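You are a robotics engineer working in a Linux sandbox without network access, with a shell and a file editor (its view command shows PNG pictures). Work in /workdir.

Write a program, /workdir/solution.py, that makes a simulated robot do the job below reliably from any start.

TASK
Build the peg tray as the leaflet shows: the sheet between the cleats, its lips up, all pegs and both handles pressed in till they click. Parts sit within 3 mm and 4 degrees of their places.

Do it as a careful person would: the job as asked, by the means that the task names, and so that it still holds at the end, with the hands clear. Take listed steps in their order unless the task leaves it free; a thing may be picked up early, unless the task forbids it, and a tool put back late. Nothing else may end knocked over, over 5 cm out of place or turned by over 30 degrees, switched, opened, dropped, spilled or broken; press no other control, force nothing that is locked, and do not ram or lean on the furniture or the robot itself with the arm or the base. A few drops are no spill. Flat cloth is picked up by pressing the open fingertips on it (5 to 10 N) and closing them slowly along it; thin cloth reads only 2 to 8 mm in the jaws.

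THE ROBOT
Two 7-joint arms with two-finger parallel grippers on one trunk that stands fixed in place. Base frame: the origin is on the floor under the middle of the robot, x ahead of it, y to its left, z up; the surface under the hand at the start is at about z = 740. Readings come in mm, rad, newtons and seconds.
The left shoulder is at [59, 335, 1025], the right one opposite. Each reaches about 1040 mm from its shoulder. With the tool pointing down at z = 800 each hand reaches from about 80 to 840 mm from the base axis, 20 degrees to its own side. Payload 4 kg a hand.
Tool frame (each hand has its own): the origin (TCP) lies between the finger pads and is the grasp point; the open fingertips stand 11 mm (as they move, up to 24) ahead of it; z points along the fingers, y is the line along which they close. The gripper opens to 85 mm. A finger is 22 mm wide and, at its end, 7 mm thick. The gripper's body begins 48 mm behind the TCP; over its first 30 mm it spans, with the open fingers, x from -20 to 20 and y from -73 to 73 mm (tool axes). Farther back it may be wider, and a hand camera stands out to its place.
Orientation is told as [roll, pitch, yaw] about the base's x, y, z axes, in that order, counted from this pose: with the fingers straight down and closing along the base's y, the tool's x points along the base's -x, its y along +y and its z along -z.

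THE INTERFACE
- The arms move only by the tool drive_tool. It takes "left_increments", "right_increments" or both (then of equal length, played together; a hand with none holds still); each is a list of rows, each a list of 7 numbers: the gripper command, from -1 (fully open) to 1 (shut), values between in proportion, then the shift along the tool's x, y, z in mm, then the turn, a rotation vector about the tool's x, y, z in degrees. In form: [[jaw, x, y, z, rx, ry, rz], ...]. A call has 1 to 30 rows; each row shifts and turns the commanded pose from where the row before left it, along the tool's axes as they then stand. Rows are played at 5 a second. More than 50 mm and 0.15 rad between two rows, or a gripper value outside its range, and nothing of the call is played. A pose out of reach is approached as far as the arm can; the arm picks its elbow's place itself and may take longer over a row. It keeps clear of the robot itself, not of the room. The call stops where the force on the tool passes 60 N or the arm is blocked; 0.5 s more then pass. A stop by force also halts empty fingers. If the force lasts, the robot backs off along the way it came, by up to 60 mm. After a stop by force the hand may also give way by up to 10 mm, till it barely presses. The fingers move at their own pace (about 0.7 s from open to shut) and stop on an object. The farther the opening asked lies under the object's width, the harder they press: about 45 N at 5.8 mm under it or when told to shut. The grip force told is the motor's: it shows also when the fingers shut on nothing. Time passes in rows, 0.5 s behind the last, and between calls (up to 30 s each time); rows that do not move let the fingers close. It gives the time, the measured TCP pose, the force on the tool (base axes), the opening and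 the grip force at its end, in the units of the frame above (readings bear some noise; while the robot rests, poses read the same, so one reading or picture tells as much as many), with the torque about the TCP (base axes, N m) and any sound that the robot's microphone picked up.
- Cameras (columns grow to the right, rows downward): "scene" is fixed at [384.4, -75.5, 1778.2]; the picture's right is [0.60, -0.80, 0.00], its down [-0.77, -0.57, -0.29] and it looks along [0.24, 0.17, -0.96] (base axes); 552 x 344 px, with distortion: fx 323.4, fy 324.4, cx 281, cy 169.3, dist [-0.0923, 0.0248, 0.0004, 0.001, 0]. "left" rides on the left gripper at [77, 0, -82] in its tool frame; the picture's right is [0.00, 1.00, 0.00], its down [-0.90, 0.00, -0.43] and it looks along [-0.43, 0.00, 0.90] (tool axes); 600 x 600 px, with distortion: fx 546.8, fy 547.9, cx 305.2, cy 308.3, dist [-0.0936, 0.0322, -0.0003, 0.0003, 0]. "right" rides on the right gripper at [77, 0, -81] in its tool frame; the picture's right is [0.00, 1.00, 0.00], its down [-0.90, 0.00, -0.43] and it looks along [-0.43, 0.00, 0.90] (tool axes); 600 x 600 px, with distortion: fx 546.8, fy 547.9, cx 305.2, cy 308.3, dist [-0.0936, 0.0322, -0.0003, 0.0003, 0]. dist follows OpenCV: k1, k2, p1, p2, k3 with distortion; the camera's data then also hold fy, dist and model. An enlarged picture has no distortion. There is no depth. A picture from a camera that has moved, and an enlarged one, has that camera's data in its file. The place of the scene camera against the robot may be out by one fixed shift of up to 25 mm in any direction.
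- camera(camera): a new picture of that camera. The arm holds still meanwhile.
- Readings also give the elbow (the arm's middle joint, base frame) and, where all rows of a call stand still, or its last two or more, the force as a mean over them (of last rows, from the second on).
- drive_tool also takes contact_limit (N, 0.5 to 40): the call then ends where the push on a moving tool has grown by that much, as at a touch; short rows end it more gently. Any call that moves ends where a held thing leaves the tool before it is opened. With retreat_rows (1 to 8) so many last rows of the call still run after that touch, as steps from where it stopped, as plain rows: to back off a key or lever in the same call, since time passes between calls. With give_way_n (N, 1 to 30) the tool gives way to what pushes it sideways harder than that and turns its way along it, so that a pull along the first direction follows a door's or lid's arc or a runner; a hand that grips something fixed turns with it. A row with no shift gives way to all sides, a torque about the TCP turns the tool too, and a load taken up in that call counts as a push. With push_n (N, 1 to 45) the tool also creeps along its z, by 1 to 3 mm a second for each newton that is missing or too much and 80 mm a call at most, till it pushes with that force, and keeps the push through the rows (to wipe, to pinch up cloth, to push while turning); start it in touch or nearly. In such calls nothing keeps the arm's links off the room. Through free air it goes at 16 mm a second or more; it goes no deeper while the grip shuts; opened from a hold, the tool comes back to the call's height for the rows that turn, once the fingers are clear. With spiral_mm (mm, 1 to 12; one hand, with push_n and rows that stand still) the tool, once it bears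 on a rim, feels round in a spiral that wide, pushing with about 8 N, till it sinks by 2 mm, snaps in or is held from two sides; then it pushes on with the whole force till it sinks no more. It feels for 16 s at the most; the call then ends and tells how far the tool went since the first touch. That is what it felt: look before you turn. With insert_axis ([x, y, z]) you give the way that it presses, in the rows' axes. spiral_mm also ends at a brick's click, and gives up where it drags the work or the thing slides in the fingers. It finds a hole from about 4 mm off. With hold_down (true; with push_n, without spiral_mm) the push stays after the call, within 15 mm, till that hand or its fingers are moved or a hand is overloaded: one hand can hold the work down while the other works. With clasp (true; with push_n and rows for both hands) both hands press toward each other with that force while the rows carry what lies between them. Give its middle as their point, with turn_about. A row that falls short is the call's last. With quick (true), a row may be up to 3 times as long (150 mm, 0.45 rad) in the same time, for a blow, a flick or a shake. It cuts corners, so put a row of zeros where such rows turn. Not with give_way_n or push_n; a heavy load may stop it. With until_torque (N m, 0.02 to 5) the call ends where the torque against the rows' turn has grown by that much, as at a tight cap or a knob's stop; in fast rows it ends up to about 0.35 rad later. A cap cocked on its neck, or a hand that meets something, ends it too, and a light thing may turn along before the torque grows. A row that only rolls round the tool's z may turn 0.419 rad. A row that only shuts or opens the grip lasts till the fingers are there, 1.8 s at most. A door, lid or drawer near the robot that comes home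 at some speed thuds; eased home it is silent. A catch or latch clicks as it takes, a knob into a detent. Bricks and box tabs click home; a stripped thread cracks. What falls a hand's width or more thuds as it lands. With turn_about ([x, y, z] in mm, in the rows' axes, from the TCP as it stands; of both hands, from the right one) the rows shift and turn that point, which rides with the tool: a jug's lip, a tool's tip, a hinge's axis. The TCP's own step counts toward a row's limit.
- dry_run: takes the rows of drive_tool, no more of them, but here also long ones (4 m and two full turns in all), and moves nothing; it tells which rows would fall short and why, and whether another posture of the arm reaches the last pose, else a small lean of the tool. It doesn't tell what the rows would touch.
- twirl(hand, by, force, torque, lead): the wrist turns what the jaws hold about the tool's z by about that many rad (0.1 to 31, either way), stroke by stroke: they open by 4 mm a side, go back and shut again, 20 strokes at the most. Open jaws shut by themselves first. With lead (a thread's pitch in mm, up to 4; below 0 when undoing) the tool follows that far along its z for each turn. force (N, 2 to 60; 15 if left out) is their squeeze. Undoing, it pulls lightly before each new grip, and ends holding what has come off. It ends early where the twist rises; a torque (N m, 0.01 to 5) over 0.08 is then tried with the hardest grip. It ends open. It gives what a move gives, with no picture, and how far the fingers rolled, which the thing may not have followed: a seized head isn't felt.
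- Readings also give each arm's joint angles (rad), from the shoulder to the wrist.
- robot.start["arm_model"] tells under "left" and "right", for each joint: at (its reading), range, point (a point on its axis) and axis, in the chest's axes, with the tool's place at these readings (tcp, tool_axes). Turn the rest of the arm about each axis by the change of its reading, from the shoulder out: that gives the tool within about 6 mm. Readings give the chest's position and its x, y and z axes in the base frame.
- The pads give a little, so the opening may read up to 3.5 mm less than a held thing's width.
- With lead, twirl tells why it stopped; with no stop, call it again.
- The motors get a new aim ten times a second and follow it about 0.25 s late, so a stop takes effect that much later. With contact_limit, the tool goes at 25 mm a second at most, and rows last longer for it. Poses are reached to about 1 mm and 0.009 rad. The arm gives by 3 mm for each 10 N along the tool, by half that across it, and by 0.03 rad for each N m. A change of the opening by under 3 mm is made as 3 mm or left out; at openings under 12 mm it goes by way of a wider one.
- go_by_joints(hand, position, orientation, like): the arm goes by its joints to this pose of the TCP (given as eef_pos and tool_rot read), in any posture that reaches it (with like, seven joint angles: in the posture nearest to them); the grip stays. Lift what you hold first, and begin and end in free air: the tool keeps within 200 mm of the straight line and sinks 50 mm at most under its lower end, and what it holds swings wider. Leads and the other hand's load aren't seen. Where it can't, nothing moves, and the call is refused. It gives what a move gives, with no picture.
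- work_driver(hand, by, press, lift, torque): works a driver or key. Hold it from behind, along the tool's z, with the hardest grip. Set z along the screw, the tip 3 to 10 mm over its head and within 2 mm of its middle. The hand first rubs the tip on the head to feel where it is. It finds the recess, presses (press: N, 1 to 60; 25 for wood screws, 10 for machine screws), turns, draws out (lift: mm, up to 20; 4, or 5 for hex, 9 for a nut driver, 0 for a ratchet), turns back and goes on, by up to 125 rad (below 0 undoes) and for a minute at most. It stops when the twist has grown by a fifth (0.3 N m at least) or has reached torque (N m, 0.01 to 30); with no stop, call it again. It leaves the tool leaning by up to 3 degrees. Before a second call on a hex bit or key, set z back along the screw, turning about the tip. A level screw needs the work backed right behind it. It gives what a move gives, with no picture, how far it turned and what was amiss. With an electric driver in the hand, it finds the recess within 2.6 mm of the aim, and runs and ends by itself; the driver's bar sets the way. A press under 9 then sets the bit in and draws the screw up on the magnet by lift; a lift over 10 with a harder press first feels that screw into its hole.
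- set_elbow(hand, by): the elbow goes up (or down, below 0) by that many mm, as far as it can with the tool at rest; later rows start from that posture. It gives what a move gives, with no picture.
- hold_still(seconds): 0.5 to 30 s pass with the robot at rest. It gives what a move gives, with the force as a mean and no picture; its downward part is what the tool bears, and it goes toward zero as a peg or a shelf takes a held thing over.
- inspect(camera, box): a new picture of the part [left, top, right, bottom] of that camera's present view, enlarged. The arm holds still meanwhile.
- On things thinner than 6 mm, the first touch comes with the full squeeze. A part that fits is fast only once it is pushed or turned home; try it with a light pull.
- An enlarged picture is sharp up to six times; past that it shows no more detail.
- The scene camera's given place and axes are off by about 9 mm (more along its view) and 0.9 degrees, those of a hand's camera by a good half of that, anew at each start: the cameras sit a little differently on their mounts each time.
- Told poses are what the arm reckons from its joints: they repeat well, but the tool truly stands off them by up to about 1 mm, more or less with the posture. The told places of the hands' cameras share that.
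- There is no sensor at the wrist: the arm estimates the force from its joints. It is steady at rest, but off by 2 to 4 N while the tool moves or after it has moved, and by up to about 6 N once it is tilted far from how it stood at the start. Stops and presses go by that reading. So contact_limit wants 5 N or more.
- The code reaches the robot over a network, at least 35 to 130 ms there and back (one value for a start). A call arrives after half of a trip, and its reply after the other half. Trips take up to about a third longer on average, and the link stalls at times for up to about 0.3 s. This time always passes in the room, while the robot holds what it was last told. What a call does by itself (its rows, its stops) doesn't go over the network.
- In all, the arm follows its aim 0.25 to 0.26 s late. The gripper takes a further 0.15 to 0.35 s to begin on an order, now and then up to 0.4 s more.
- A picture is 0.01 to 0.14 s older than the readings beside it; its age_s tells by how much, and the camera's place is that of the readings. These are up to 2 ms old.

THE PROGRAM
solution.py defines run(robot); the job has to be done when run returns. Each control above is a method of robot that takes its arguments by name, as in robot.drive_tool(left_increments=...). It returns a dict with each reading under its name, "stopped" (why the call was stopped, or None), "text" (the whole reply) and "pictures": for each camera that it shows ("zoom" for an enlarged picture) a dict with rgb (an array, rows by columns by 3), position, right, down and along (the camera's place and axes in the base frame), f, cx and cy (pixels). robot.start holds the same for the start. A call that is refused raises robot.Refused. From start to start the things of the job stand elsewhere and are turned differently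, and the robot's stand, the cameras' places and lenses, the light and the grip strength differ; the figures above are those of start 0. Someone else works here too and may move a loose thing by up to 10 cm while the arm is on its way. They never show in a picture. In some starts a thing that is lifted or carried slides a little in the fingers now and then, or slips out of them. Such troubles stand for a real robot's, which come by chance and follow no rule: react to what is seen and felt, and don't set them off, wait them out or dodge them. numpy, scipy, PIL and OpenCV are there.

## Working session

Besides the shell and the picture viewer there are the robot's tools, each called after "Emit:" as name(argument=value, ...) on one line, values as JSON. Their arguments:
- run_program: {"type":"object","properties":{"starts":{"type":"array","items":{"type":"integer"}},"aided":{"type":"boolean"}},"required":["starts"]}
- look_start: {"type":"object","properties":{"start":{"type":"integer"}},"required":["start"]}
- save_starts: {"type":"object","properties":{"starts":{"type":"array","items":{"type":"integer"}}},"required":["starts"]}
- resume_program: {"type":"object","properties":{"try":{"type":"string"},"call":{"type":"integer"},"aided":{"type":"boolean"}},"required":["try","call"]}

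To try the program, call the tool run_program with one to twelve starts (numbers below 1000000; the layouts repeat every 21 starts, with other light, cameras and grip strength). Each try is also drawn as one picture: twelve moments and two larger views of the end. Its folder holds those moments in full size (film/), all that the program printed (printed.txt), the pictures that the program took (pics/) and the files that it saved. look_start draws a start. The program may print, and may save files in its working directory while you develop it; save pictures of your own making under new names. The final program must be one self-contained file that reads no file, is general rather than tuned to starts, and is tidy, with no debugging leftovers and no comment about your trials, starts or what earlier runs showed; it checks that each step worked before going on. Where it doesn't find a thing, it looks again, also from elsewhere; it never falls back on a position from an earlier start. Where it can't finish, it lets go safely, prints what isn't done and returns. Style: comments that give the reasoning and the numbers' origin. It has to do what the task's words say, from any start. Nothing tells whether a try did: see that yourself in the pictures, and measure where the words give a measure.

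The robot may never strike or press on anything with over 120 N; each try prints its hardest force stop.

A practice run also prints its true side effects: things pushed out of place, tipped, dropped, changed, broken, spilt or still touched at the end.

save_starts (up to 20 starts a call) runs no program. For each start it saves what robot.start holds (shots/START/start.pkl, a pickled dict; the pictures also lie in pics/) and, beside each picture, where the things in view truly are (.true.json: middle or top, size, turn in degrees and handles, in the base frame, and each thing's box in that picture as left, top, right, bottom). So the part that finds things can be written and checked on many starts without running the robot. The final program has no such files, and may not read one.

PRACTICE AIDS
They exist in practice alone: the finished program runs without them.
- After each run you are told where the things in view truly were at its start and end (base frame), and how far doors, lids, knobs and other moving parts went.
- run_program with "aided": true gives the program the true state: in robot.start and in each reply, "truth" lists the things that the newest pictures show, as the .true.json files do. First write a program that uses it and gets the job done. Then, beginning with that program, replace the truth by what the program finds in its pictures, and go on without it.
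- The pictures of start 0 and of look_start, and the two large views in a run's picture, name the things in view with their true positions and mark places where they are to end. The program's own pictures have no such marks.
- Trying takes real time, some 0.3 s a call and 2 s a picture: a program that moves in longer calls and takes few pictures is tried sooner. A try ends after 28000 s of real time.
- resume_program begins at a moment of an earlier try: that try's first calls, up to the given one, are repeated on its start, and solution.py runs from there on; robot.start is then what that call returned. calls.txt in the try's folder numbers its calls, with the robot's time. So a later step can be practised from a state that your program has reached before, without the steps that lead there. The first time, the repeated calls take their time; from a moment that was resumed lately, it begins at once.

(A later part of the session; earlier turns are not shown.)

```bash
cd /workdir; ls; wc -l src/*; cat dev/mk.sh dev/sum.sh; cat src/1_head.py src/2_view.py
```

```text
__pycache__
dev
pics
runs
shots
solution.py
src
src_v1
start0
  124 src/1_head.py
  287 src/2_view.py
  133 src/3_solid.py
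  228 src/4_arm.py
  109 src/5_cell.py
  147 src/6_sheet.py
  252 src/7_parts.py
   30 src/9_run.py
 1310 total
#!/bin/bash
# usage: mk.sh [experiment.py]
cd /workdir; cat src/[1-8]*.py dev/dbg.py ${1:-src/9_run.py} > solution.py; python3 -m py_compile solution.py
#!/bin/bash
# usage: sum.sh RUN [extra pattern]
cd /workdir; for d in $(ls -d runs/$1_start* | sort -t t -k3 -n); do echo "== $d"; grep -E "SETBACK|NOTE|MOVED|SLID|SPIRAL|TAMPED|UNSEEN|DONE|pressed False|SHORT|STOPPED${2:+|$2}" $d/log.txt | cut -c1-${W:-260}; done
"""Builds the peg tray in the leaflet's order: sheet, six pegs, two handles.

Lengths are in mm, angles in rad, poses are 4 x 4 matrices in the base frame.
A part's own origin lies where it meets the face that it sits on, z up; the
long side of board, sheet and handle is x.
"""
import copy
import itertools

import cv2
import numpy as np
from scipy.ndimage import map_coordinates, maximum_filter
from scipy.optimize import least_squares
from scipy.spatial.transform import Rotation

DEG = np.pi / 180
UP = np.array([0.0, 0.0, 1.0])

# The parts' sizes, measured in the hand cameras' pictures and by touch.
TABLE_Z = 740.0
BOARD_Z = TABLE_Z + 16.0
PEG_STAND_Z, HANDLE_STAND_Z = TABLE_Z + 18.0, TABLE_Z + 16.0
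BOARD_HALF = np.array([168.0, 105.0])
SHEET_HALF = np.array([140.0, 95.0])
SHEET_THICK = 2.0
LIP_Y = SHEET_HALF[1] - SHEET_THICK / 2
PEG_HOLES = np.array([[x, y, 0.0] for x in (-100, 0, 100) for y in (-49, 49)])
HANDLE_HOLES = np.array([[x, y, 0.0] for x in (-157, 157) for y in (-50, 50)])
PEG_HOLE_R, HANDLE_HOLE_R, SHEET_HOLE_R = 6.4, 4.3, 7.0
HEAD_R, HEAD_SIDE, HEAD_TOP, STEM_R, STEM_LONG = 12.8, 12.0, 20.0, 6.0, 13.0
BAR_R, BAR_Z, LEG_X, BEND_R, COLLAR_R, PIN_R, PIN_LONG = 4.7, 44.0, 50.0, 10.0, 6.5, 4.0, 11.0

# The robot: shoulders from the task, link lengths from its arm model.
SHOULDER = {"left": np.array([59.0, 335.0, 1025.0]), "right": np.array([59.0, -335.0, 1025.0])}
WRIST_BACK = 309.4      # from the TCP back to the wrist's bend
ARM_REACH = 712.0       # shoulder to wrist; 735 is dead straight and can't be steered
ARM_FOLD = 275.0        # the elbow's joint ends at 243
FINGERTIP = 23.5        # ahead of the TCP at openings under 40 mm
POINTING_DOWN = np.diag([-1.0, 1.0, -1.0])
CAMERA_LEAN = 25.5 * DEG    # between the fingers and the hand camera's line of sight


class Setback(Exception):
    """A step didn't work; it may work when it is begun again."""


def wrap(angle):
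    return (angle + np.pi) % (2 * np.pi) - np.pi


def unit(v):
    return v / np.maximum(np.linalg.norm(v, axis=-1, keepdims=True), 1e-9)


def turn(vector):
    return Rotation.from_rotvec(vector).as_matrix()


def pose(position=(0, 0, 0), axes=np.eye(3)):
    """One pose, or a stack of them; so too in shifted, nudged and apply."""
    out = np.zeros(np.broadcast_shapes(np.shape(position)[:-1], np.shape(axes)[:-2]) + (4, 4))
    out[..., :3, :3], out[..., :3, 3], out[..., 3, 3] = axes, position, 1
    return out


def turned(axis, angles):
    """Poses that are turned by these angles about x (0), y (1) or z (2)."""
    return pose(axes=turn(np.multiply.outer(angles, np.eye(3)[axis])))


def chained(*stacks):
    """Every product of one pose from each stack."""
    out = np.eye(4)[None]
    for stack in stacks:
        out = (out[:, None] @ np.reshape(stack, (-1, 4, 4))).reshape(-1, 4, 4)
    return out


def upright(x, y, z, yaw=0.0):
    return pose((x, y, z), turn(yaw * UP))


def yaw_of(frame):
    return np.arctan2(frame[1, 0], frame[0, 0])


def tilt_of(frame):
    return np.arccos(np.clip(frame[2, 2], -1, 1))


def apply(frame, points):
    origin = frame[:3, 3] if frame.ndim == 2 else frame[:, None, :3, 3]
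    return np.asarray(points, float) @ np.swapaxes(frame[..., :3, :3], -1, -2) + origin


def inverse(frame):
    return pose(-frame[:3, :3].T @ frame[:3, 3], frame[:3, :3].T)


def shifted(frame, by):
    return pose(frame[..., :3, 3] + by, frame[..., :3, :3])


def nudged(frame, six):
    """The frame, moved along and turned about its own axes."""
    six = np.asarray(six, float)
    return frame @ pose(six[..., :3], turn(six[..., 3:]))


def gap(a, b):
    """Distance and angle between two poses."""
    return (np.linalg.norm(a[:3, 3] - b[:3, 3]),
            Rotation.from_matrix(a[:3, :3].T @ b[:3, :3]).magnitude())


def circle(count):
    a = np.linspace(0, 2 * np.pi, count, endpoint=False)
    return np.stack([np.cos(a), np.sin(a), 0 * a], -1)


def grid(xs, ys, z=0.0):
    return np.array([[x, y, z] for x in xs for y in ys], float)


# ---------------------------------------------------------------- pictures

def told_frame(picture):
    u, _, v = np.linalg.svd(np.c_[picture["right"], picture["down"], picture["along"]])
    return pose(picture["position"], u @ v)


class View:
    """One picture with the geometry of its camera."""

    def __init__(self, picture, mount_error=np.zeros(6), tool=None, opening=85.0):
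        self.rgb = np.asarray(picture["rgb"], np.float32)
        self.size = np.array(self.rgb.shape[1::-1])
        self.told = told_frame(picture)
        self.frame = nudged(self.told, mount_error)
        self.focal = np.array([picture["f"], picture.get("fy", picture["f"])])
        self.centre = np.array([picture["cx"], picture["cy"]])
        self.lens = np.asarray(picture.get("dist", np.zeros(5)), float)
        self.tool, self.opening = tool, opening
        soft = cv2.GaussianBlur(self.rgb, (0, 0), 0.7)
        # The root keeps the glints on metal from outweighing its outline.
        root = 20 * np.sqrt(soft + 4)
        self.slopes = np.concatenate([np.gradient(root, axis=1), np.gradient(root, axis=0)], -1)
        # Ratios of colours hold under any light; the 8 keeps the grain of black out.
        self.log = np.log(soft + 8)

    @property
    def eye(self):
        return self.frame[:3, 3]

    def _distort(self, n):
        x, y = n[..., 0], n[..., 1]
        r = x * x + y * y
        k1, k2, p1, p2, k3 = self.lens
        g = 1 + r * (k1 + r * (k2 + r * k3))
        return np.stack([x * g + 2 * p1 * x * y + p2 * (r + 2 * x * x),
                         y * g + p1 * (r + 2 * y * y) + 2 * p2 * x * y], -1)

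    def pixel(self, points):
        q = (np.asarray(points, float) - self.eye) @ self.frame[:3, :3]
        n = np.clip(q[..., :2] / np.maximum(q[..., 2:], 1e-3), -2, 2)
        return self._distort(n) * self.focal + self.centre

    def ray(self, pixels):
        wanted = (np.asarray(pixels, float) - self.centre) / self.focal
        n = wanted.copy()
        for _ in range(8):
            n += wanted - self._distort(n)
        return unit(np.concatenate([n, np.ones(n.shape[:-1] + (1,))], -1) @ self.frame[:3, :3].T)

    def at_height(self, pixels, z):
        d = self.ray(pixels)
        return self.eye + d * ((z - self.eye[2]) / np.minimum(d[..., 2:], -0.05))

    def scale(self, point):
        """Pixels for each mm at that point."""
        return self.focal[0] / max((point - self.eye) @ self.frame[:3, 2], 1.0)

    def shows(self, points, margin=1.5):
        """Which points lie in the picture and aren't behind the hand's own fingers."""
        points = np.asarray(points, float)
        px = self.pixel(points)
        seen = np.all((px > 3) & (px < self.size - 4), -1)
        if self.tool is None:
            return seen
        to_tool = inverse(self.tool)
        eye = apply(to_tool, self.eye)
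        way = apply(to_tool, points) - eye + 1e-9
        half = self.opening / 2
        # The fingers swing on 57 mm links, so their tips draw back as they open.
        tip = FINGERTIP - 57 + np.sqrt(57 ** 2 - (half - 5) ** 2)
        boxes = [([-11, half, tip - 38], [11, half + 7, tip]),
                 ([-8, half, tip - 45], [8, half + 16, tip - 6]),
                 ([-14, 0, -200], [14, 75, tip - 42])]
        for (low, high), side in itertools.product(boxes, (1, -1)):
            a = ((np.array(low) - margin) * [1, side, 1] - eye) / way
            b = ((np.array(high) + margin) * [1, side, 1] - eye) / way
            enter, leave = np.minimum(a, b).max(-1), np.maximum(a, b).min(-1)
            seen &= ~((enter < leave) & (enter < 1) & (leave > 0))
        return seen

    @staticmethod
    def _sample(image, pixels):
        flat = np.asarray(pixels).reshape(-1, 2).T[::-1]
        out = [map_coordinates(image[..., c], flat, order=1, mode="nearest")
               for c in range(image.shape[2])]
        return np.stack(out, -1).reshape(np.shape(pixels)[:-1] + (-1,))

    def colour(self, points):
        return self._sample(self.log, self.pixel(points))

    def edge_strength(self, pixels, normals):
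        """Change of colour for each pixel across an edge, whichever side is the brighter."""
        s = self._sample(self.slopes, pixels)
        return np.linalg.norm(s[..., :3] * normals[..., :1] + s[..., 3:] * normals[..., 1:], axis=-1)

    def contrast(self, pixels, normals, across):
        """0 to 1: how well each point of an outline parts something grey from its ground.
        The colours are taken so many pixels to both sides, which is also how far it may be off."""
        def near(px):
            col, row = np.moveaxis(np.clip(px + 0.5, 0, self.size - 1).astype(int), -1, 0)
            return self.log[row, col]

        inner = near(pixels - across * normals)
        change = np.linalg.norm(inner - near(pixels + across * normals), axis=-1)
        return change / (change + 0.3) * np.where(is_metal(inner), 1, 0.3)

    def best_shift(self, pixels, normals, reach):
        """The shift that lays an outline on the picture's edges."""
        steps = np.arange(-np.ceil(reach), np.ceil(reach) + 1)
        shifts = grid(steps, steps)[:, :2]
        strength = self.edge_strength(pixels + shifts[:, None], normals)
        # The root lets an edge all the way round count for more than a short, hard one.
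        return shifts[np.sqrt(strength).mean(1).argmax()]

    def edges(self, pixels, normals, reach):
        """The edge across each outline point, and whether there is one."""
        steps = np.arange(-reach, reach + 0.01, 0.25)
        strength = self.edge_strength(pixels[:, None] + normals[:, None] * steps[:, None],
                                      normals[:, None])
        peak = strength.max(1, keepdims=True)
        near = abs(steps - steps[strength.argmax(1)][:, None]) <= 1.25
        weight = np.maximum(strength - 0.7 * peak, 1e-9) * near
        offset = (weight * steps).sum(1) / weight.sum(1)
        found = (peak[:, 0] > 4) & (abs(offset) < reach - 0.4)    # grain gives up to 3
        return pixels + normals * offset[:, None], found

    def from_above(self, z, step):
        """The picture laid out on the table's plan at height z: points, colours, what's seen."""
        corners = self.at_height(grid((0, self.size[0]), (0, self.size[1]))[:, :2], z)
        low = np.maximum(corners.min(0)[:2], [380, -600])     # a little more than the table
        high = np.maximum(np.minimum(corners.max(0)[:2], [1150, 1000]), low + 4 * step)
        x, y = np.meshgrid(np.arange(low[0], high[0], step), np.arange(low[1], high[1], step))
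        points = np.stack([x, y, 0 * x + z], -1)
        px = self.pixel(points).astype(np.float32)
        blur = max(0.4 * step * self.scale(points.mean((0, 1))), 0.3)
        colours = cv2.remap(cv2.GaussianBlur(self.log, (0, 0), min(blur, 3)), px[..., 0], px[..., 1],
                            cv2.INTER_LINEAR, borderMode=cv2.BORDER_REPLICATE)
        return points, colours, self.shows(points)


# With log colours, 2G - R - B is 0.5 on the table and 0.05 on grey; R - B is 1.3 on the board.
def is_yellow(c):
    return c[..., 0] - c[..., 2] > 0.6


def is_green(c):
    return (2 * c[..., 1] - c[..., 0] - c[..., 2] > 0.27) & ~is_yellow(c)


def is_blue(c):
    return (c[..., 2] - c[..., 0] > 0.1) & ~is_green(c)


def is_grey(c):
    return ~is_green(c) & ~is_yellow(c)


def is_metal(c):
    return is_grey(c) & ~is_blue(c)


def patch_means(image, step, span):
    """Offsets (mm) about a point of a plan picture, and a function that gives for each of
    its points the mean over a patch of these offsets."""
    count = int(span / step)
    around = np.stack(np.meshgrid(*[np.arange(-count, count + 1) * step] * 2), -1)
    image = np.ascontiguousarray(image, np.float32)
    return around, lambda patch: cv2.filter2D(image, -1, (patch / patch.sum()).astype(np.float32))


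def peaks(score, least, apart, most):
    """Flat indices of the best local peaks."""
    found = np.flatnonzero((score == maximum_filter(score, 2 * apart + 1)) & (score > least))
    return found[np.argsort(-score.flat[found])][:most]


def spots(view, z, step=2.0):
    """Places at height z of round spots as big as a peg's head and brighter than all around them.
    Brightness is judged in red, of which the table and the stands have little."""
    points, colours, seen = view.from_above(z, step)
    around, mean = patch_means(colours[..., 0], step, 24)
    r = np.linalg.norm(around, axis=-1)
    ring = (r > HEAD_R + 4) & (r < HEAD_R + 9)
    sides = [mean(ring & (around @ way[:2] > 0.8 * r)) for way in circle(8)]
    inner = mean(r < HEAD_R - 1)
    score = (inner - np.sort(sides, 0)[-2]) * seen      # one side may have a bolt or a neighbour
    return points.reshape(-1, 3)[peaks(score, 0.2, 8, 12)]


def bars(view, z, step=2.0):
    """Poses at height z of bright, straight bars as long as a handle's."""
    points, colours, seen = view.from_above(z, step)
    around, mean = patch_means(colours[..., 0], step, 70)
    yaws, fits, gapless = np.arange(0, 180, 3) * DEG, [], []
    for yaw in yaws:
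        x, y = np.moveaxis(around @ turn(yaw * UP)[:2, :2], -1, 0)
        core, beside = abs(y) < 3.5, abs(abs(y) - 9) < 2.5
        ridges = [mean(core & piece) - mean(beside & piece) for piece in (abs(x - at) < 9 for at in range(-45, 46, 18))]
        fits.append(np.mean(ridges, 0))
        gapless.append(np.min(ridges[1:-1], 0))
    best = np.argmax(fits, 0)
    score = np.max(fits, 0) * seen * ~is_yellow(colours) * (np.take_along_axis(np.array(gapless), best[None], 0)[0] > 0.25)
    return [upright(*points.reshape(-1, 3)[k], yaws[best.flat[k]]) for k in peaks(score, 0.35, 15, 8)]


def rim(view, frame, hole, radius, reach):
    """The pixel of a hole's middle, sought within reach mm of its place in frame; or None."""
    ring = circle(40)
    middle = apply(frame, hole)
    seen = view.shows(apply(frame, hole + radius * ring))
    if seen.mean() < 0.7:
        return None
    ring = ring[seen]
    pixels = view.pixel(apply(frame, hole + radius * ring))
    along = view.pixel(apply(frame, hole + radius * ring + 0.1 * np.cross(UP, ring))) - pixels
    normals = unit(along[:, ::-1] * [1, -1])
    scale = view.scale(middle)
    shift = view.best_shift(pixels, normals, reach * scale)
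    edge, found = view.edges(pixels + shift, normals, 1.5 + 0.4 * scale)
    if found.sum() < 24:
        return None
    off, lines = ((edge - pixels) * normals).sum(1)[found], np.c_[normals, np.ones(len(ring))][found]
    fit = least_squares(lambda x: lines @ x - off, [*shift, 0], loss="cauchy", f_scale=0.3)
    if (abs(fit.fun) < 0.5 + 0.1 * scale).sum() < 24 or abs(fit.x[2]) > 0.7 + 0.4 * scale:
        return None
    return view.pixel(middle) + fit.x[:2]


# How far each of a pose's six numbers may stray in a fit: free, or held.
FLAT = np.array([50, 50, 1e-3, 1e-6, 1e-6, 1.0])
NEARLY_FLAT = np.array([50, 50, 5, 0.013, 0.013, 1.0])
LOOSE = np.array([50, 50, 50, 1.0, 1.0, 1.0])


class Plate:
    """A flat thing that is known by the colour along its border and by its holes."""

    def __init__(self, holes, radii, half=None, border=None, own_colour=None):
        self.holes, self.radii = np.array(holes, float), np.array(radii)
        self.half, self.border, self.own_colour = half, border, own_colour

    def search(self, view, z, step=3.0):
        """Its pose to about 3 mm and 1 degree anywhere in the picture, or None: a template
        asks for its own colour just inside the outline and for another just outside."""
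        points, colours, seen = view.from_above(z, step)
        # Unseen places don't vote; the margin keeps the picture's edge from being mirrored.
        votes = np.pad(np.where(self.own_colour(colours), 1, -1) * seen, 70)
        around, mean = patch_means(votes, step, np.hypot(*self.half) + 26)
        best = (0.45, None)     # 1 is a full match, half of the outline in sight gives 0.5
        for yaw in np.arange(0, 180, 2) * DEG:
            out = abs(around @ turn(yaw * UP)[:2, :2]) - self.half
            inside = (out.max(-1) < 0) & (out > -self.border).any(-1)
            outside = (out.max(-1) > 0) & (out.max(-1) < 18)
            match = (mean(inside) - mean(outside))[70:-70, 70:-70] / 2
            if match.max() > best[0]:
                best = (match.max(), upright(*points.reshape(-1, 3)[match.argmax()], yaw))
        return best[1]

    def sightings(self, view, frame, reach):
        """Hole numbers with the pixels at which these holes are seen."""
        found = {i: rim(view, frame, hole, radius, reach)
                 for i, (hole, radius) in enumerate(zip(self.holes, self.radii))}
        return {i: px for i, px in found.items() if px is not None}

    def measure(self, view, frame, reach=3, freedom=FLAT, least=2):
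        """The pose fitted to the holes near frame's, with the holes used; or (None, {})."""
        seen = self.sightings(view, frame, reach)
        while len(seen) >= least:
            holes, pixels = self.holes[list(seen)], np.array(list(seen.values()))
            fit = least_squares(
                lambda x: np.r_[(view.pixel(apply(nudged(frame, x * freedom), holes)) - pixels).ravel(), x],
                np.zeros(6), method="lm")
            fitted = nudged(frame, fit.x * freedom)
            miss = np.hypot(*fit.fun[:-6].reshape(-1, 2).T) / view.scale(fitted[:3, 3])
            if miss.max() < 0.15 * reach + 0.01 * np.ptp(holes, axis=0).max():
                return fitted, seen
            del seen[list(seen)[miss.argmax()]]
        return None, {}


# The sheet leaves 28 mm at the board's ends bare, and 10 along its sides.
BOARD = Plate(np.r_[PEG_HOLES, HANDLE_HOLES], [PEG_HOLE_R] * 6 + [HANDLE_HOLE_R] * 4,
              BOARD_HALF, np.array([24, 8]), is_yellow)
SHEET = Plate(PEG_HOLES, [SHEET_HOLE_R] * 6, SHEET_HALF, np.array([30, 30]), is_grey)
BOARD_ENDS = Plate(HANDLE_HOLES, [HANDLE_HOLE_R] * 4)
PIN_HOLES = Plate(grid((-LEG_X, LEG_X), [0]), [HANDLE_HOLE_R] * 2)
```

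```bash
cd /workdir; cat src/3_solid.py src/4_arm.py
```

```text
def lathe(profile, at=(0, 0, 0)):
    """Points of a round, convex piece with this (radius, height) profile."""
    return np.concatenate([circle(48) * r + z * UP for r, z in profile]) + at


def rod(a, b):
    """Points of a piece of the handle's wire from a to b, with round ends."""
    ball = lathe([(BAR_R * np.cos(t), BAR_R * np.sin(t)) for t in np.linspace(-90, 90, 13) * DEG])
    return np.r_[ball + a, ball + b]


class Solid:
    """A peg or a handle: convex pieces whose outline is laid on the edges in a picture."""

    def __init__(self, body, pins, middle):
        self.body, self.pins, self.middle = body, pins, middle * UP

    def outline(self, view, frame, sunk):
        """Points (own axes) where the line of sight grazes it, and the outline's normals there.
        The pins of a sunk part are in their holes."""
        hulls = []
        for piece in self.body + ([] if sunk else self.pins):
            px = view.pixel(apply(frame, piece))
            order = cv2.convexHull(px.astype(np.float32), returnPoints=False)[:, 0]
            sides = np.roll(px[order], -1, 0) - px[order]
            hulls.append((piece[order], px[order], sides, unit(sides[:, ::-1] * [1, -1])))
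        spacing = max(1.5 * view.scale(frame[:3, 3]), 2.0)
        points, normals = [], []
        for own, (corners, px, sides, outward) in enumerate(hulls):
            run = np.r_[0, np.cumsum(np.linalg.norm(sides, axis=1))]
            at = np.arange(0, run[-1], spacing)
            k = np.searchsorted(run, at, "right") - 1
            part = ((at - run[k]) / np.maximum(run[k + 1] - run[k], 1e-9))[:, None]
            here = px[k] + part * sides[k]
            free = np.ones(len(at), bool)
            for other, (_, px2, _, outward2) in enumerate(hulls):
                if other != own:
                    free &= (here @ outward2.T - (px2 * outward2).sum(1)).max(1) > -0.1
            points.append((corners[k] + part * (np.roll(corners, -1, 0)[k] - corners[k]))[free])
            normals.append(outward[k][free])
        points, normals = np.concatenate(points), np.concatenate(normals)
        seen = view.shows(apply(frame, points))
        return points[seen], normals[seen]

    def match(self, views, frame, tries, across, sunk=False):
        """How well the outline that it has at frame lies on edges at each of these like poses."""
        scores = []
        for view in views:
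            points, normals = self.outline(view, frame, sunk)
            some = slice(None, None, 1 + len(points) // 60)
            if len(points):
                scores.append(view.contrast(view.pixel(apply(tries, points[some])), normals[some],
                                            across * view.scale(frame[:3, 3])).mean(1))
        return np.mean(scores, 0) if scores else np.zeros(len(tries))

    def search(self, views, frames, axes, spread, freedom):
        """The best fit and its share, from rough poses that may be off by spread (along and about
        these axes, through its middle). Random tries close in; the worse half drops out each round."""
        chance = np.random.default_rng(0)
        for across in (3.0, 2.4, 1.8, 1.3, 1.0):
            best = []
            for frame in frames:
                pivot = pose(apply(frame, self.middle), axes)
                steps = chance.normal(size=(max(300, 4000 // len(frames)), 6)) * spread
                steps[0] = 0
                tries = nudged(pivot, steps) @ inverse(pivot) @ frame
                scores = self.match(views, frame, tries, across)
                best.append((scores.max(), tries[scores.argmax()]))
            frames = [f for _, f in sorted(best, key=lambda b: -b[0])[:max(3, len(best) // 2)]]
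            spread = 0.55 * np.asarray(spread)
        return max((self.fit(views, f, freedom, 1.5) for f in frames[:3]), key=lambda fit: fit[1])

    def fit(self, views, frame, freedom, reach=3.0, sunk=False):
        """The pose that fits the outline, and the share of the outline that lies on an edge.

        reach is how many mm off frame may be; freedom is how far each of its six numbers
        may stray. Only the first view is trusted for the place: a further one, from the
        other hand, may be off by some 2 mm and mainly tells the turn.
        """
        x = np.zeros(6 + 2 * len(views))

        def seen_at(x, v, points):
            slack = x[6 + 2 * v:8 + 2 * v] * (2.0 * views[v].scale(frame[:3, 3]) if v else 0)
            return views[v].pixel(apply(nudged(frame, x[:6] * freedom), points)) + slack

        for first, window in ((True, 1.2), (False, 0.8), (False, 0.4)):
            matches, count = [], 0
            for v, view in enumerate(views):
                points, normals = self.outline(view, nudged(frame, x[:6] * freedom), sunk)
                if len(points) < 8:
                    return frame, 0.0
                pixels, scale = seen_at(x, v, points), view.scale(frame[:3, 3])
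                if first:
                    some = slice(None, None, 1 + len(points) // 80)
                    pixels = pixels + view.best_shift(pixels[some], normals[some], reach * scale)
                edge, found = view.edges(pixels, normals, 1.5 + window * scale)
                matches.append((v, points[found], normals[found], edge[found]))
                count += len(points)

            def misses(x):
                return np.concatenate([((seen_at(x, v, points) - edge) * normals).sum(1)
                                       for v, points, normals, edge in matches])

            # Least squares, weighted anew each time so that stray edges count little.
            weight = np.ones(len(misses(x)))
            for _ in range(4):
                x = least_squares(lambda x: np.r_[misses(x) * weight, x], x, method="lm").x
                weight = 1 / np.sqrt(1 + (misses(x) / (0.7 if first else 0.4)) ** 2)
        on_edge = abs(misses(x)) < 0.6 + 0.1 * views[0].scale(frame[:3, 3])
        return nudged(frame, x[:6] * freedom), on_edge.sum() / count


def make_peg():
    dome = [(HEAD_R * np.cos(t), HEAD_SIDE + (HEAD_TOP - HEAD_SIDE) * np.sin(t))
            for t in np.linspace(0, 90, 9) * DEG]
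    stem = [(STEM_R, 0), (STEM_R, 1.5 - STEM_LONG), (STEM_R - 1.5, -STEM_LONG)]
    return Solid([lathe([(HEAD_R, 0)] + dome)], [lathe(stem)], 8)


def make_handle():
    bend = [np.array([LEG_X - BEND_R + BEND_R * np.sin(t), 0, BAR_Z - BEND_R + BEND_R * np.cos(t)])
            for t in np.linspace(0, 90, 5) * DEG] + [np.array([LEG_X, 0, BAR_R])]
    line = [p * [-1, 1, 1] for p in bend[::-1]] + bend
    feet = [(-LEG_X, 0, 0), (LEG_X, 0, 0)]
    pin = [(PIN_R, 0), (PIN_R, 1 - PIN_LONG), (PIN_R - 1, -PIN_LONG)]
    return Solid([rod(a, b) for a, b in zip(line, line[1:])]
                 + [lathe([(COLLAR_R, 0), (COLLAR_R, 2)], at) for at in feet],
                 [lathe(pin, at) for at in feet], BAR_Z)


PEG, HANDLE = make_peg(), make_handle()


# ---------------------------------------------------------------- arms

def attitude(yaw, lean):
    """Tool axes: pointing down, turned by yaw, then tipped by the level rotation vector lean."""
    return turn([lean[0], lean[1], 0]) @ turn(yaw * UP) @ POINTING_DOWN


def yaw_and_lean(axes):
    about = np.cross(-UP, axes[:, 2])
    lean = unit(about) * np.arctan2(np.linalg.norm(about), -axes[2, 2])
    return yaw_of(turn(-lean) @ axes @ POINTING_DOWN), lean[:2]


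def leaning(heading, angle):
    """The lean that points the fingers that way."""
    return angle * np.array([np.sin(heading), -np.cos(heading)])


class Arm:
    """One arm with its hand and camera. Rows are relative, so it keeps track of its aim."""

    def __init__(self, cell, name):
        self.cell, self.robot, self.name = cell, cell.robot, name
        self.shoulder = SHOULDER[name]
        self.side = 1 if name == "left" else -1
        self.aim, self.aim_checks = self.tool, 9
        self.jaw = 1 - 2 * min(self.opening, 85) / 85
        self.mount = inverse(self.tool) @ told_frame(self.robot.start["pictures"][name])
        self.mount_error = np.zeros(6)
        self.view, self.holding = None, False

    def reading(self, key):
        return self.cell.reply[f"{self.name}_{key}"]

    @property
    def tool(self):
        axes = Rotation.from_euler("xyz", self.reading("tool_rot")).as_matrix() @ POINTING_DOWN
        return pose(self.reading("eef_pos"), axes)

    @property
    def opening(self):
        return self.reading("opening")

    @property
    def force(self):
        return np.array(self.reading("contact_force"), float)

    def look(self):
        reply = self.robot.camera(camera=self.name)
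        self.cell.listen(reply)
        picture = reply["pictures"][self.name]
        self.view = View(picture, self.mount_error, told_frame(picture) @ inverse(self.mount), self.opening)
        return self.view

    def foresee(self, tool):
        """The geometry that a view from that tool pose would have."""
        view = copy.copy(self.view)
        view.tool, view.opening, view.frame = tool, self.opening, nudged(tool @ self.mount, self.mount_error)
        return view

    def bearing(self, point):
        return np.arctan2(*(point - self.shoulder)[1::-1])

    @staticmethod
    def wrist(tool):
        return tool[:3, 3] - WRIST_BACK * tool[:3, 2]

    def stretch(self, tool):
        return np.linalg.norm(self.wrist(tool) - self.shoulder)

    def twist(self, tool):
        """The hand's turn from the middle of the last joint's range, where the camera is on
        the side away from the shoulder. The joint ends at 175 degrees either way, and the
        elbow's place adds up to some 20."""
        x, y, _ = (self.wrist(tool) - self.shoulder) @ tool[:3, :3]
        return np.arctan2(y, x)

    def reaches(self, *tools):
        return all(ARM_FOLD <= self.stretch(t) <= ARM_REACH and abs(self.twist(t)) < 150 * DEG for t in tools)

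    def outward(self, point, lean, twist=0.0):
        """Tool axes with the fingers leaning away from the shoulder, toward that point."""
        bearing = self.bearing(point)
        return attitude(bearing + np.pi + twist, leaning(bearing, lean))

    def viewpoint(self, point, distance, lean=CAMERA_LEAN, twist=0.0):
        """A tool pose with that point in the picture's middle, leaning otherwise where it has to."""
        for more in sorted(np.arange(-39, 40, 3) * DEG, key=abs):
            axes = self.outward(point, lean + more, twist)
            eye = point - distance * (axes @ self.mount[:3, 2])
            tool = pose(eye - axes @ self.mount[:3, 3], axes)
            if ARM_FOLD + 10 < self.stretch(tool) < ARM_REACH - 15:
                break
        return tool

    def leg(self, start, goal, twist, grip):
        """The way between two poses as a function of 0 to 1. The hand turns the way round that
        keeps the last joint (now at twist) in its range, and draws in where it would overreach.
        With a grip, the held part goes straight and stays level."""
        held = pose(axes=POINTING_DOWN) if grip is None else grip
        a, b = start @ held, goal @ held
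        (yaw, lean), (end_yaw, end_lean) = (yaw_and_lean(f[:3, :3] @ POINTING_DOWN) for f in (a, b))
        needed = self.bearing(self.wrist(goal)) - self.bearing(self.wrist(start)) + self.twist(goal) - twist
        by = wrap(end_yaw - yaw)
        if abs(by) > 10 * DEG:
            by = needed + wrap(by - needed)
        limit = max(ARM_REACH, self.stretch(start), self.stretch(goal)) + 3

        def at(s):
            axes = attitude(yaw + s * by, lean + s * (end_lean - lean)) @ POINTING_DOWN
            tool = pose(a[:3, 3] + s * (b - a)[:3, 3], axes) @ inverse(held)
            inward = unit((self.shoulder - self.wrist(tool)) * [1, 1, 0])
            return shifted(tool, max(self.stretch(tool) - limit, 0) * inward)
        return at

    def path(self, goals, step, grip=None):
        """Poses a row apart from the aim through the goals, eased at each leg's ends."""
        joint = -self.side * self.reading("joint angles")[6]
        start, poses = self.aim, []
        twist = joint + wrap(self.twist(start) - joint)
        for goal in goals:
            at, shares = self.leg(start, goal, twist, grip), np.linspace(0, 1, 21)
            gaps = np.array([gap(at(a), at(b)) for a, b in zip(shares, shares[1:])])
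            # A row takes 50 mm and 0.15 rad at most; slow moves turn slowly too.
            rows = np.r_[0, np.cumsum((gaps / [step, min(0.135, 0.004 * step)]).max(1) + 1e-9)]
            count = int(np.ceil(rows[-1] + 1.0))
            pace = np.minimum(1, 0.5 * np.minimum(np.arange(count) + 1, count - np.arange(count)))
            poses += [at(s) for s in np.interp(np.cumsum(pace) / pace.sum() * rows[-1], rows, shares)]
            start, twist = goal, self.twist(goal)
        return poses

    def rows(self, poses):
        rows = []
        for a, b in zip([self.aim] + poses, poses):
            move = inverse(a) @ b
            spin = Rotation.from_matrix(move[:3, :3]).as_rotvec(degrees=True)
            rows.append([float(v) for v in (self.jaw, *move[:3, 3], *spin)])
        return rows

    def drive(self, poses, **options):
        """Plays the poses, 30 to a call; False where the arm was stopped on the way."""
        for first in range(0, len(poses), 30):
            some = poses[first:first + 30]
            reply = self.cell.note(self.robot.drive_tool(**{f"{self.name}_increments": self.rows(some)}, **options))
            short = "out of reach" in reply["text"]
            if reply["stopped"] or short or "push_n" in options:
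                self.aim, self.aim_checks = self.tool, 1
                if short:
                    show(self, "SHORT")
                    raise Setback(f"the {self.name} arm can't reach there")
                return not reply["stopped"]
            self.aim = some[-1]
        return True

    def go(self, *goals, step=45.0, grip=None):
        """Moves through free air and comes to rest."""
        poses = self.path(goals, step, grip)
        if not self.drive(poses + poses[-1:]):
            show(self, "STOPPED")
            raise Setback(f"the {self.name} arm was stopped: {self.cell.reply['stopped']}")
        # After a stop the aim is known only from one reading. The arm comes to rest about
        # 0.5 mm to any side of its aim, so the mean of the next readings tells it better.
        if gap(self.aim, self.tool)[0] > 3:
            self.aim, self.aim_checks = self.tool, 1
        elif self.aim_checks < 6:
            self.aim_checks += 1
            off = inverse(self.aim) @ self.tool
            self.aim = nudged(self.aim, np.r_[off[:3, 3], Rotation.from_matrix(off[:3, :3]).as_rotvec()]
                              / self.aim_checks)

    def settle(self, goal, step=12.0, grip=None):
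        """Goes to the goal, then leads the aim by what the arm has stopped short."""
        self.go(goal, step=step, grip=grip)
        for _ in range(3):
            distance, angle = gap(self.tool, goal)
            if distance < 0.45 and angle < 0.2 * DEG:
                break
            self.drive([goal @ inverse(self.tool) @ self.aim] * 2)

    def feel(self, goal, limit=8.0, step=3.0):
        """Moves slowly toward the goal; True where it touched something first."""
        return not self.drive(self.path([goal], step), contact_limit=limit)

    def set_jaws(self, opening):
        self.jaw = 1 - 2 * opening / 85
        self.holding = False
        self.drive([self.aim])

    def grasp(self, width):
        """Shuts the jaws on a thing of that width."""
        self.set_jaws(0)
        if abs(self.opening - width) > 1 + 0.1 * width:
            raise Setback(f"the jaws shut to {self.opening:.1f} mm instead of {width:.1f}")
        self.holding = True

    def release(self, clearance=8):
        self.set_jaws(min(self.opening + 2 * clearance, 85))

    def relax(self):
        """Takes the aim back to where the tool is, which ends a push."""
        self.drive(self.path([self.tool], 5))

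    def lifted(self, z):
        """The aim, raised straight up to z at least, as far as the arm reaches."""
        rise = max(z - self.aim[2, 3], 0.0)
        while rise > 0 and self.stretch(shifted(self.aim, rise * UP)) > ARM_REACH + 14:
            rise -= 5
        return shifted(self.aim, max(rise, 0.0) * UP)

    def travel(self, goal, z=TABLE_Z + 130, step=45.0, opening=None):
        """Goes to the goal with the TCP at z or higher; at the default, the empty
        fingers pass 40 mm over the handles. The jaws change once it is there."""
        legs = [self.lifted(z)] if self.aim[2, 3] < z - 1 else []
        if goal[2, 3] < z - 1:
            legs.append(shifted(goal, (z - goal[2, 3]) * UP))
        self.go(*legs, goal, step=step)
        if opening is not None and not self.holding and abs(self.opening - opening) > 3:
            self.set_jaws(opening)

    def park(self):
        """Out to its own side, clear of the other arm and of the work."""
        bearing = self.side * 30 * DEG
        point = np.r_[self.shoulder[:2] + 560 * np.array([np.cos(bearing), np.sin(bearing)]), TABLE_Z + 270]
        goal = pose(point, self.outward(point, 10 * DEG))
        if gap(self.aim, goal)[0] > 10:
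            self.travel(goal)
```

```bash
cd /workdir; cat src/5_cell.py src/6_sheet.py
```

```text
# ---------------------------------------------------------------- the job

def nearest_turn(frame, like):
    """The frame, or the same turned by half a turn, whichever is more like the other."""
    return frame if frame[:3, 0] @ like[:3, 0] >= 0 else frame @ upright(0, 0, 0, np.pi)


class Cell:
    def __init__(self, robot):
        self.robot, self.reply = robot, robot.start
        self.left, self.right = Arm(self, "left"), Arm(self, "right")
        self.board = None
        self.latched = False
        self.sheet_place = None
        self.pegs, self.handles, self.filled = [], [], set()

    def note(self, reply):
        self.reply = reply
        self.listen(reply)
        return reply

    def listen(self, reply):
        """A push fit snaps as it goes home, and pops as it comes out again."""
        heard = " ".join(line for line in reply["text"].splitlines() if "heard" in line)
        self.latched = (self.latched or "snap" in heard) and "pop" not in heard

    def other(self, arm):
        return self.right if arm is self.left else self.left

    def places(self, arm, first=None):
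        """Where to look for a thing: where it is expected, then all over the arm's part of the table."""
        around = grid((690, 600, 820), arm.side * np.array([180, 500, -100, 700]), TABLE_Z)
        if first is None:
            return list(around)
        return [first] + sorted(around, key=lambda p: np.linalg.norm(p - first))

    def find_plate(self, arm, plate, z, expected):
        """Seeks the board or the sheet; gives its pose and a view of it from straight above."""
        self.other(arm).park()
        for point in self.places(arm, expected):
            for _ in range(3):
                arm.travel(arm.viewpoint(point, 440), opening=85)
                view = arm.look()
                found = plate.search(view, z)
                if found is None:
                    break
                if np.linalg.norm(found[:2, 3] - point[:2]) < 40:
                    measured = plate.measure(view, found, 7, *((LOOSE, 4) if plate is SHEET else ()))[0]
                    # Once it is built, no hole of the board is left to be seen.
                    if measured is not None or plate is BOARD:
                        return (found if measured is None else measured), view
                    break
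                point = found[:3, 3]
        raise Setback("the board isn't to be seen" if plate is BOARD else "the sheet isn't to be seen")

    def keep_board(self, frame):
        """The board keeps the sense that it was first given, so its holes keep their numbers."""
        self.board = frame if self.board is None else nearest_turn(frame, self.board)
        return self.board

    def find_board(self, arm):
        frame, view = self.find_plate(arm, BOARD, BOARD_Z, None if self.board is None else self.board[:3, 3])
        # The sheet may lie a little askew, so only the handles' holes tell the board's place for sure.
        ends = BOARD_ENDS.measure(view, frame, 3)[0]
        self.keep_board(frame if ends is None else ends)
        return view

    def on_board(self, frame):
        return np.all(abs((inverse(self.board) @ frame)[:2, 3]) < BOARD_HALF)

    def let_go(self):
        """Sets down what is still held, opens the jaws and lifts both hands clear."""
        for arm in (self.left, self.right):
            arm.aim, arm.aim_checks = arm.tool, 1
            if arm.holding and arm.opening > 1:
                arm.feel(shifted(arm.aim, (TABLE_Z + FINGERTIP - arm.aim[2, 3]) * UP), 6)
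            if arm.jaw == 1:
                arm.release()
            arm.drive(arm.path([arm.lifted(TABLE_Z + 130)], 15))

    def calibrate(self, arm):
        """Finds how the hand camera really sits (some 5 mm and half a degree off) from
        views of the bare board's holes with the hand turned and leaned in different ways."""
        view = self.find_board(arm)
        views, start = [view], self.board
        for distance, lean, twist in ((360, 20, -80), (340, 42, 0), (360, 20, 80), (230, 25, 0)):
            arm.travel(arm.viewpoint(start[:3, 3], distance, lean * DEG, twist * DEG))
            views.append(arm.look())
        sightings = [BOARD.measure(view, start, 15)[1] for view in views]
        if sum(len(seen) >= 4 for seen in sightings) < 4:
            raise Setback("too few of the board's holes were seen")
        # Spreads from the task: the mount's error, and that of each told pose; holes are found to 0.2 px.
        mount, told = np.repeat([4.0, 0.4 * DEG], 3), np.repeat([0.5, 0.08 * DEG], 3)

        def misses(x):
            board, out = nudged(start, x[6:12] * FLAT), []
            for view, seen, slip in zip(views, sightings, x[12:].reshape(-1, 6)):
                view.frame = nudged(view.told, x[:6] * mount + slip * told)
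                out += [(view.pixel(apply(board, BOARD.holes[i])) - px) / 0.2 for i, px in seen.items()]
            return np.r_[np.concatenate(out), x]

        fit = least_squares(misses, np.zeros(12 + 6 * len(views)), method="lm")
        if abs(fit.x[12:]).max() > 4.5:
            raise Setback("the views of the board don't agree")
        arm.mount_error = fit.x[:6] * mount
        self.keep_board(nudged(start, fit.x[6:12] * FLAT))
        dbg("calibrated", arm.name, arm.mount_error[:3], arm.mount_error[3:] / DEG, "slip", abs(fit.x[12:]).max(), "rms", fit.fun[:-len(fit.x)].std() * 0.2, [len(s) for s in sightings], self.board)



# ---------------------------------------------------------------- the sheet

def lip_grip(side, flip, lean):
    """The tool in the sheet's frame, gripping the middle of a lip as low as it can: the
    sheet's weight pries at the jaws, and the lip's 18 mm are all the lever that they have."""
    axes = turn([0, lean, 0]) @ turn(flip * UP) @ POINTING_DOWN
    tip = np.array([0, side * LIP_Y, SHEET_THICK + 0.5 + 11 * abs(np.sin(lean))])
    return pose(tip - FINGERTIP * axes[:, 2], axes)


def plan_sheet(cell, sheet):
    """The arm, its place on the sheet, and the sheet's half turn on the board: the grip
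    that leans and turns least and hides least from the other hand's camera."""
    plans = []
    for arm, side, flip, half, lean in itertools.product(
            (cell.left, cell.right), (-1, 1), (0, np.pi), (0, np.pi), np.arange(-30, 31, 5) * DEG):
        hold = lip_grip(side, flip, lean)
        pick, place = sheet @ hold, cell.board @ upright(0, 0, 0, half) @ hold
        if arm.reaches(shifted(pick, 80 * UP), shifted(place, 80 * UP)):
            to_eye = unit(cell.other(arm).shoulder - cell.board[:3, 3])
            in_sight = to_eye @ ((place - cell.board)[:3, 3] / LIP_Y + place[:3, 0])
            cost = abs(lean) + 0.1 * abs(arm.twist(pick) - arm.twist(place)) + 0.15 * in_sight
            plans.append((cost, arm, hold, half))
    if not plans:
        raise Setback("the sheet is out of reach")
    return min(plans, key=lambda plan: plan[0])[1:]


def measure_sheet(view, guess, reach, least=4):
    """The pose of the sheet's underside from its holes, which are seen on its top; or None."""
    top = SHEET.measure(view, nudged(guess, [0, 0, SHEET_THICK, 0, 0, 0]), reach, LOOSE, least)[0]
    if top is not None and reach > 3:
        top = SHEET.measure(view, top, 2, LOOSE, least)[0]
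    return None if top is None else nudged(top, [0, 0, -SHEET_THICK, 0, 0, 0])


def find_sheet(cell, expected):
    """The sheet's pose, and the view that shows it."""
    top, view = cell.find_plate(cell.left, SHEET, TABLE_Z + 10, expected)
    sheet = nudged(top, [0, 0, -SHEET_THICK, 0, 0, 0])
    if sheet[2, 3] < TABLE_Z + 3:
        flat = SHEET.measure(view, upright(*top[:2, 3], TABLE_Z + SHEET_THICK, yaw_of(top)))[0]
        sheet = sheet if flat is None else shifted(flat, -SHEET_THICK * UP)
    return sheet, view


def is_laid(view, sheet, board):
    """Between the cleats the sheet has 1 mm of play; on one, its middle is 2 mm too high."""
    board = BOARD_ENDS.measure(view, board, 6, NEARLY_FLAT, 3)[0]
    if board is None or sheet is None:
        return False
    off = inverse(board) @ nearest_turn(sheet, board)
    corners = grid((-1, 1), (-1, 1)) * [*SHEET_HALF, 0]
    dbg("is_laid", off, abs(apply(off, corners) - corners)[:, :2].max())
    return abs(apply(off, corners) - corners)[:, :2].max() < 1.9 and off[2, 3] < 1.3


def take_sheet(arm, sheet, hold):
    """Grips the lip; gives the sheet's pose in the tool."""
    pick = sheet @ hold
    arm.travel(shifted(pick, 60 * UP), opening=25)
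    if not SHEET.sightings(arm.look(), nudged(sheet, [0, 0, SHEET_THICK, 0, 0, 0]), 3):
        raise Setback("the sheet isn't where it was")
    arm.settle(shifted(pick, 24 * UP))
    if not arm.feel(shifted(arm.aim, -20 * UP), 6):
        arm.feel(shifted(arm.aim, -12 * UP), 6, 1.5)
    show(arm, "felt"); dbg("depth", (arm.tool - pick)[:3, 3])
    if arm.tool[2, 3] > pick[2, 3] + 5:
        raise Setback("the fingers came down on the lip")
    arm.drive([shifted(arm.tool, UP)] * 2)
    arm.grasp(SHEET_THICK)
    return inverse(arm.tool) @ sheet


def lift_sheet(arm):
    """Lifts till the far edge is 20 mm over the cleats. A weak grip lets it hang by up to
    25 degrees, which the jaws tell: 17 mm of droop for each mm that they are pried open."""
    low, shut, height = arm.aim, arm.opening, 0
    while height < (wanted := min(45 + 17 * (arm.opening - shut), 140)):
        height = wanted + 10
        arm.go(shifted(low, height * UP), step=10)
    show(arm, "lifted %.0f %.1f" % (height, arm.reading("grasp_force")))
    return TABLE_Z + height


def lower_sheet(arm, eye, grip, board, half):
    """Steers the sheet over the cleats by the other hand's pictures, and sets it down.
    The droop is left alone: the far edge lands first, and the sheet levels as the lip follows."""
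    lip = pose(apply(inverse(grip), FINGERTIP * UP))
    arm.go(board @ upright(0, 0, 12, half) @ inverse(grip), step=10, grip=grip)
    for _ in range(6):
        view = eye.look()
        followed = BOARD_ENDS.measure(view, board, 4)[0]
        if followed is not None and gap(followed, board)[0] > 0.8:
            board = followed
        goal, seen = board @ upright(0, 0, 0, half), measure_sheet(view, arm.tool @ grip, 12, 3)
        if seen is None:
            dbg("UNSEEN")
            break
        droop = Rotation.from_matrix((inverse(goal) @ seen)[:3, :3]).as_rotvec()[0]
        level = seen @ lip @ pose(axes=turn([-droop, 0, 0])) @ inverse(lip)
        off = inverse(goal) @ level
        dbg("sheet in board", off, "droop", droop / DEG, "slid", inverse(arm.tool @ grip) @ level, "board", None if followed is None else inverse(board) @ followed)
        if off[2, 3] < 10 and abs(off[:2, 3]).max() < 0.45 and abs(yaw_of(off)) < 0.2 * DEG:
            break
        grip = inverse(arm.tool) @ level
        arm.go(shifted(goal, 7 * UP) @ inverse(level) @ arm.aim, step=8, grip=grip)
    arm.feel(shifted(arm.aim, -16 * UP), 6, 1.5)
    arm.release()
    arm.go(shifted(arm.aim, 60 * UP), step=15)


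def lay_sheet(cell):
    sheet, view = find_sheet(cell, cell.sheet_place)
    if is_laid(view, sheet, cell.board):
        return
    arm, hold, half = plan_sheet(cell, sheet)
    eye = cell.other(arm)
    dbg("sheet", sheet, "plan", arm.name, hold, half)

    def watch(plate):
        """From farther back than it stands out, the eye leaves the other arm room."""
        eye.travel(eye.viewpoint(cell.board[:3, 3], 450, 65 * DEG), opening=85)
        view = eye.look()
        board = plate.measure(view, cell.board, 6, NEARLY_FLAT, 3)[0]
        if board is None:
            raise Setback("the board isn't where it was")
        return board

    nearly_there = gap(nearest_turn(sheet, cell.board), cell.board)[0] < 15
    board = watch(BOARD_ENDS) if nearly_there else None
    grip = take_sheet(arm, sheet, hold)
    z = lift_sheet(arm)
    if not nearly_there:
        # It is turned near the table's front edge, where its corners clear the leaflet.
        x, y = np.clip(cell.board[0, 3] - 80, 580, 640), cell.board[1, 3] + arm.side * 340
        yaws = yaw_of(sheet), yaw_of(cell.board) + half
        cell.sheet_place = np.array([x, y, TABLE_Z])
        arm.go(*(upright(x, y, z, yaw) @ inverse(grip) for yaw in yaws), step=20, grip=grip)
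        board = watch(BOARD)
        arm.go(upright(*board[:2, 3], z, yaw_of(board) + half) @ inverse(grip), step=20, grip=grip)
    cell.sheet_place = board[:3, 3]
    lower_sheet(arm, eye, grip, board, half)
    view = cell.find_board(cell.left)
    if not is_laid(view, measure_sheet(view, cell.board, 6), cell.board):
        raise Setback("the sheet doesn't lie between the cleats")
```

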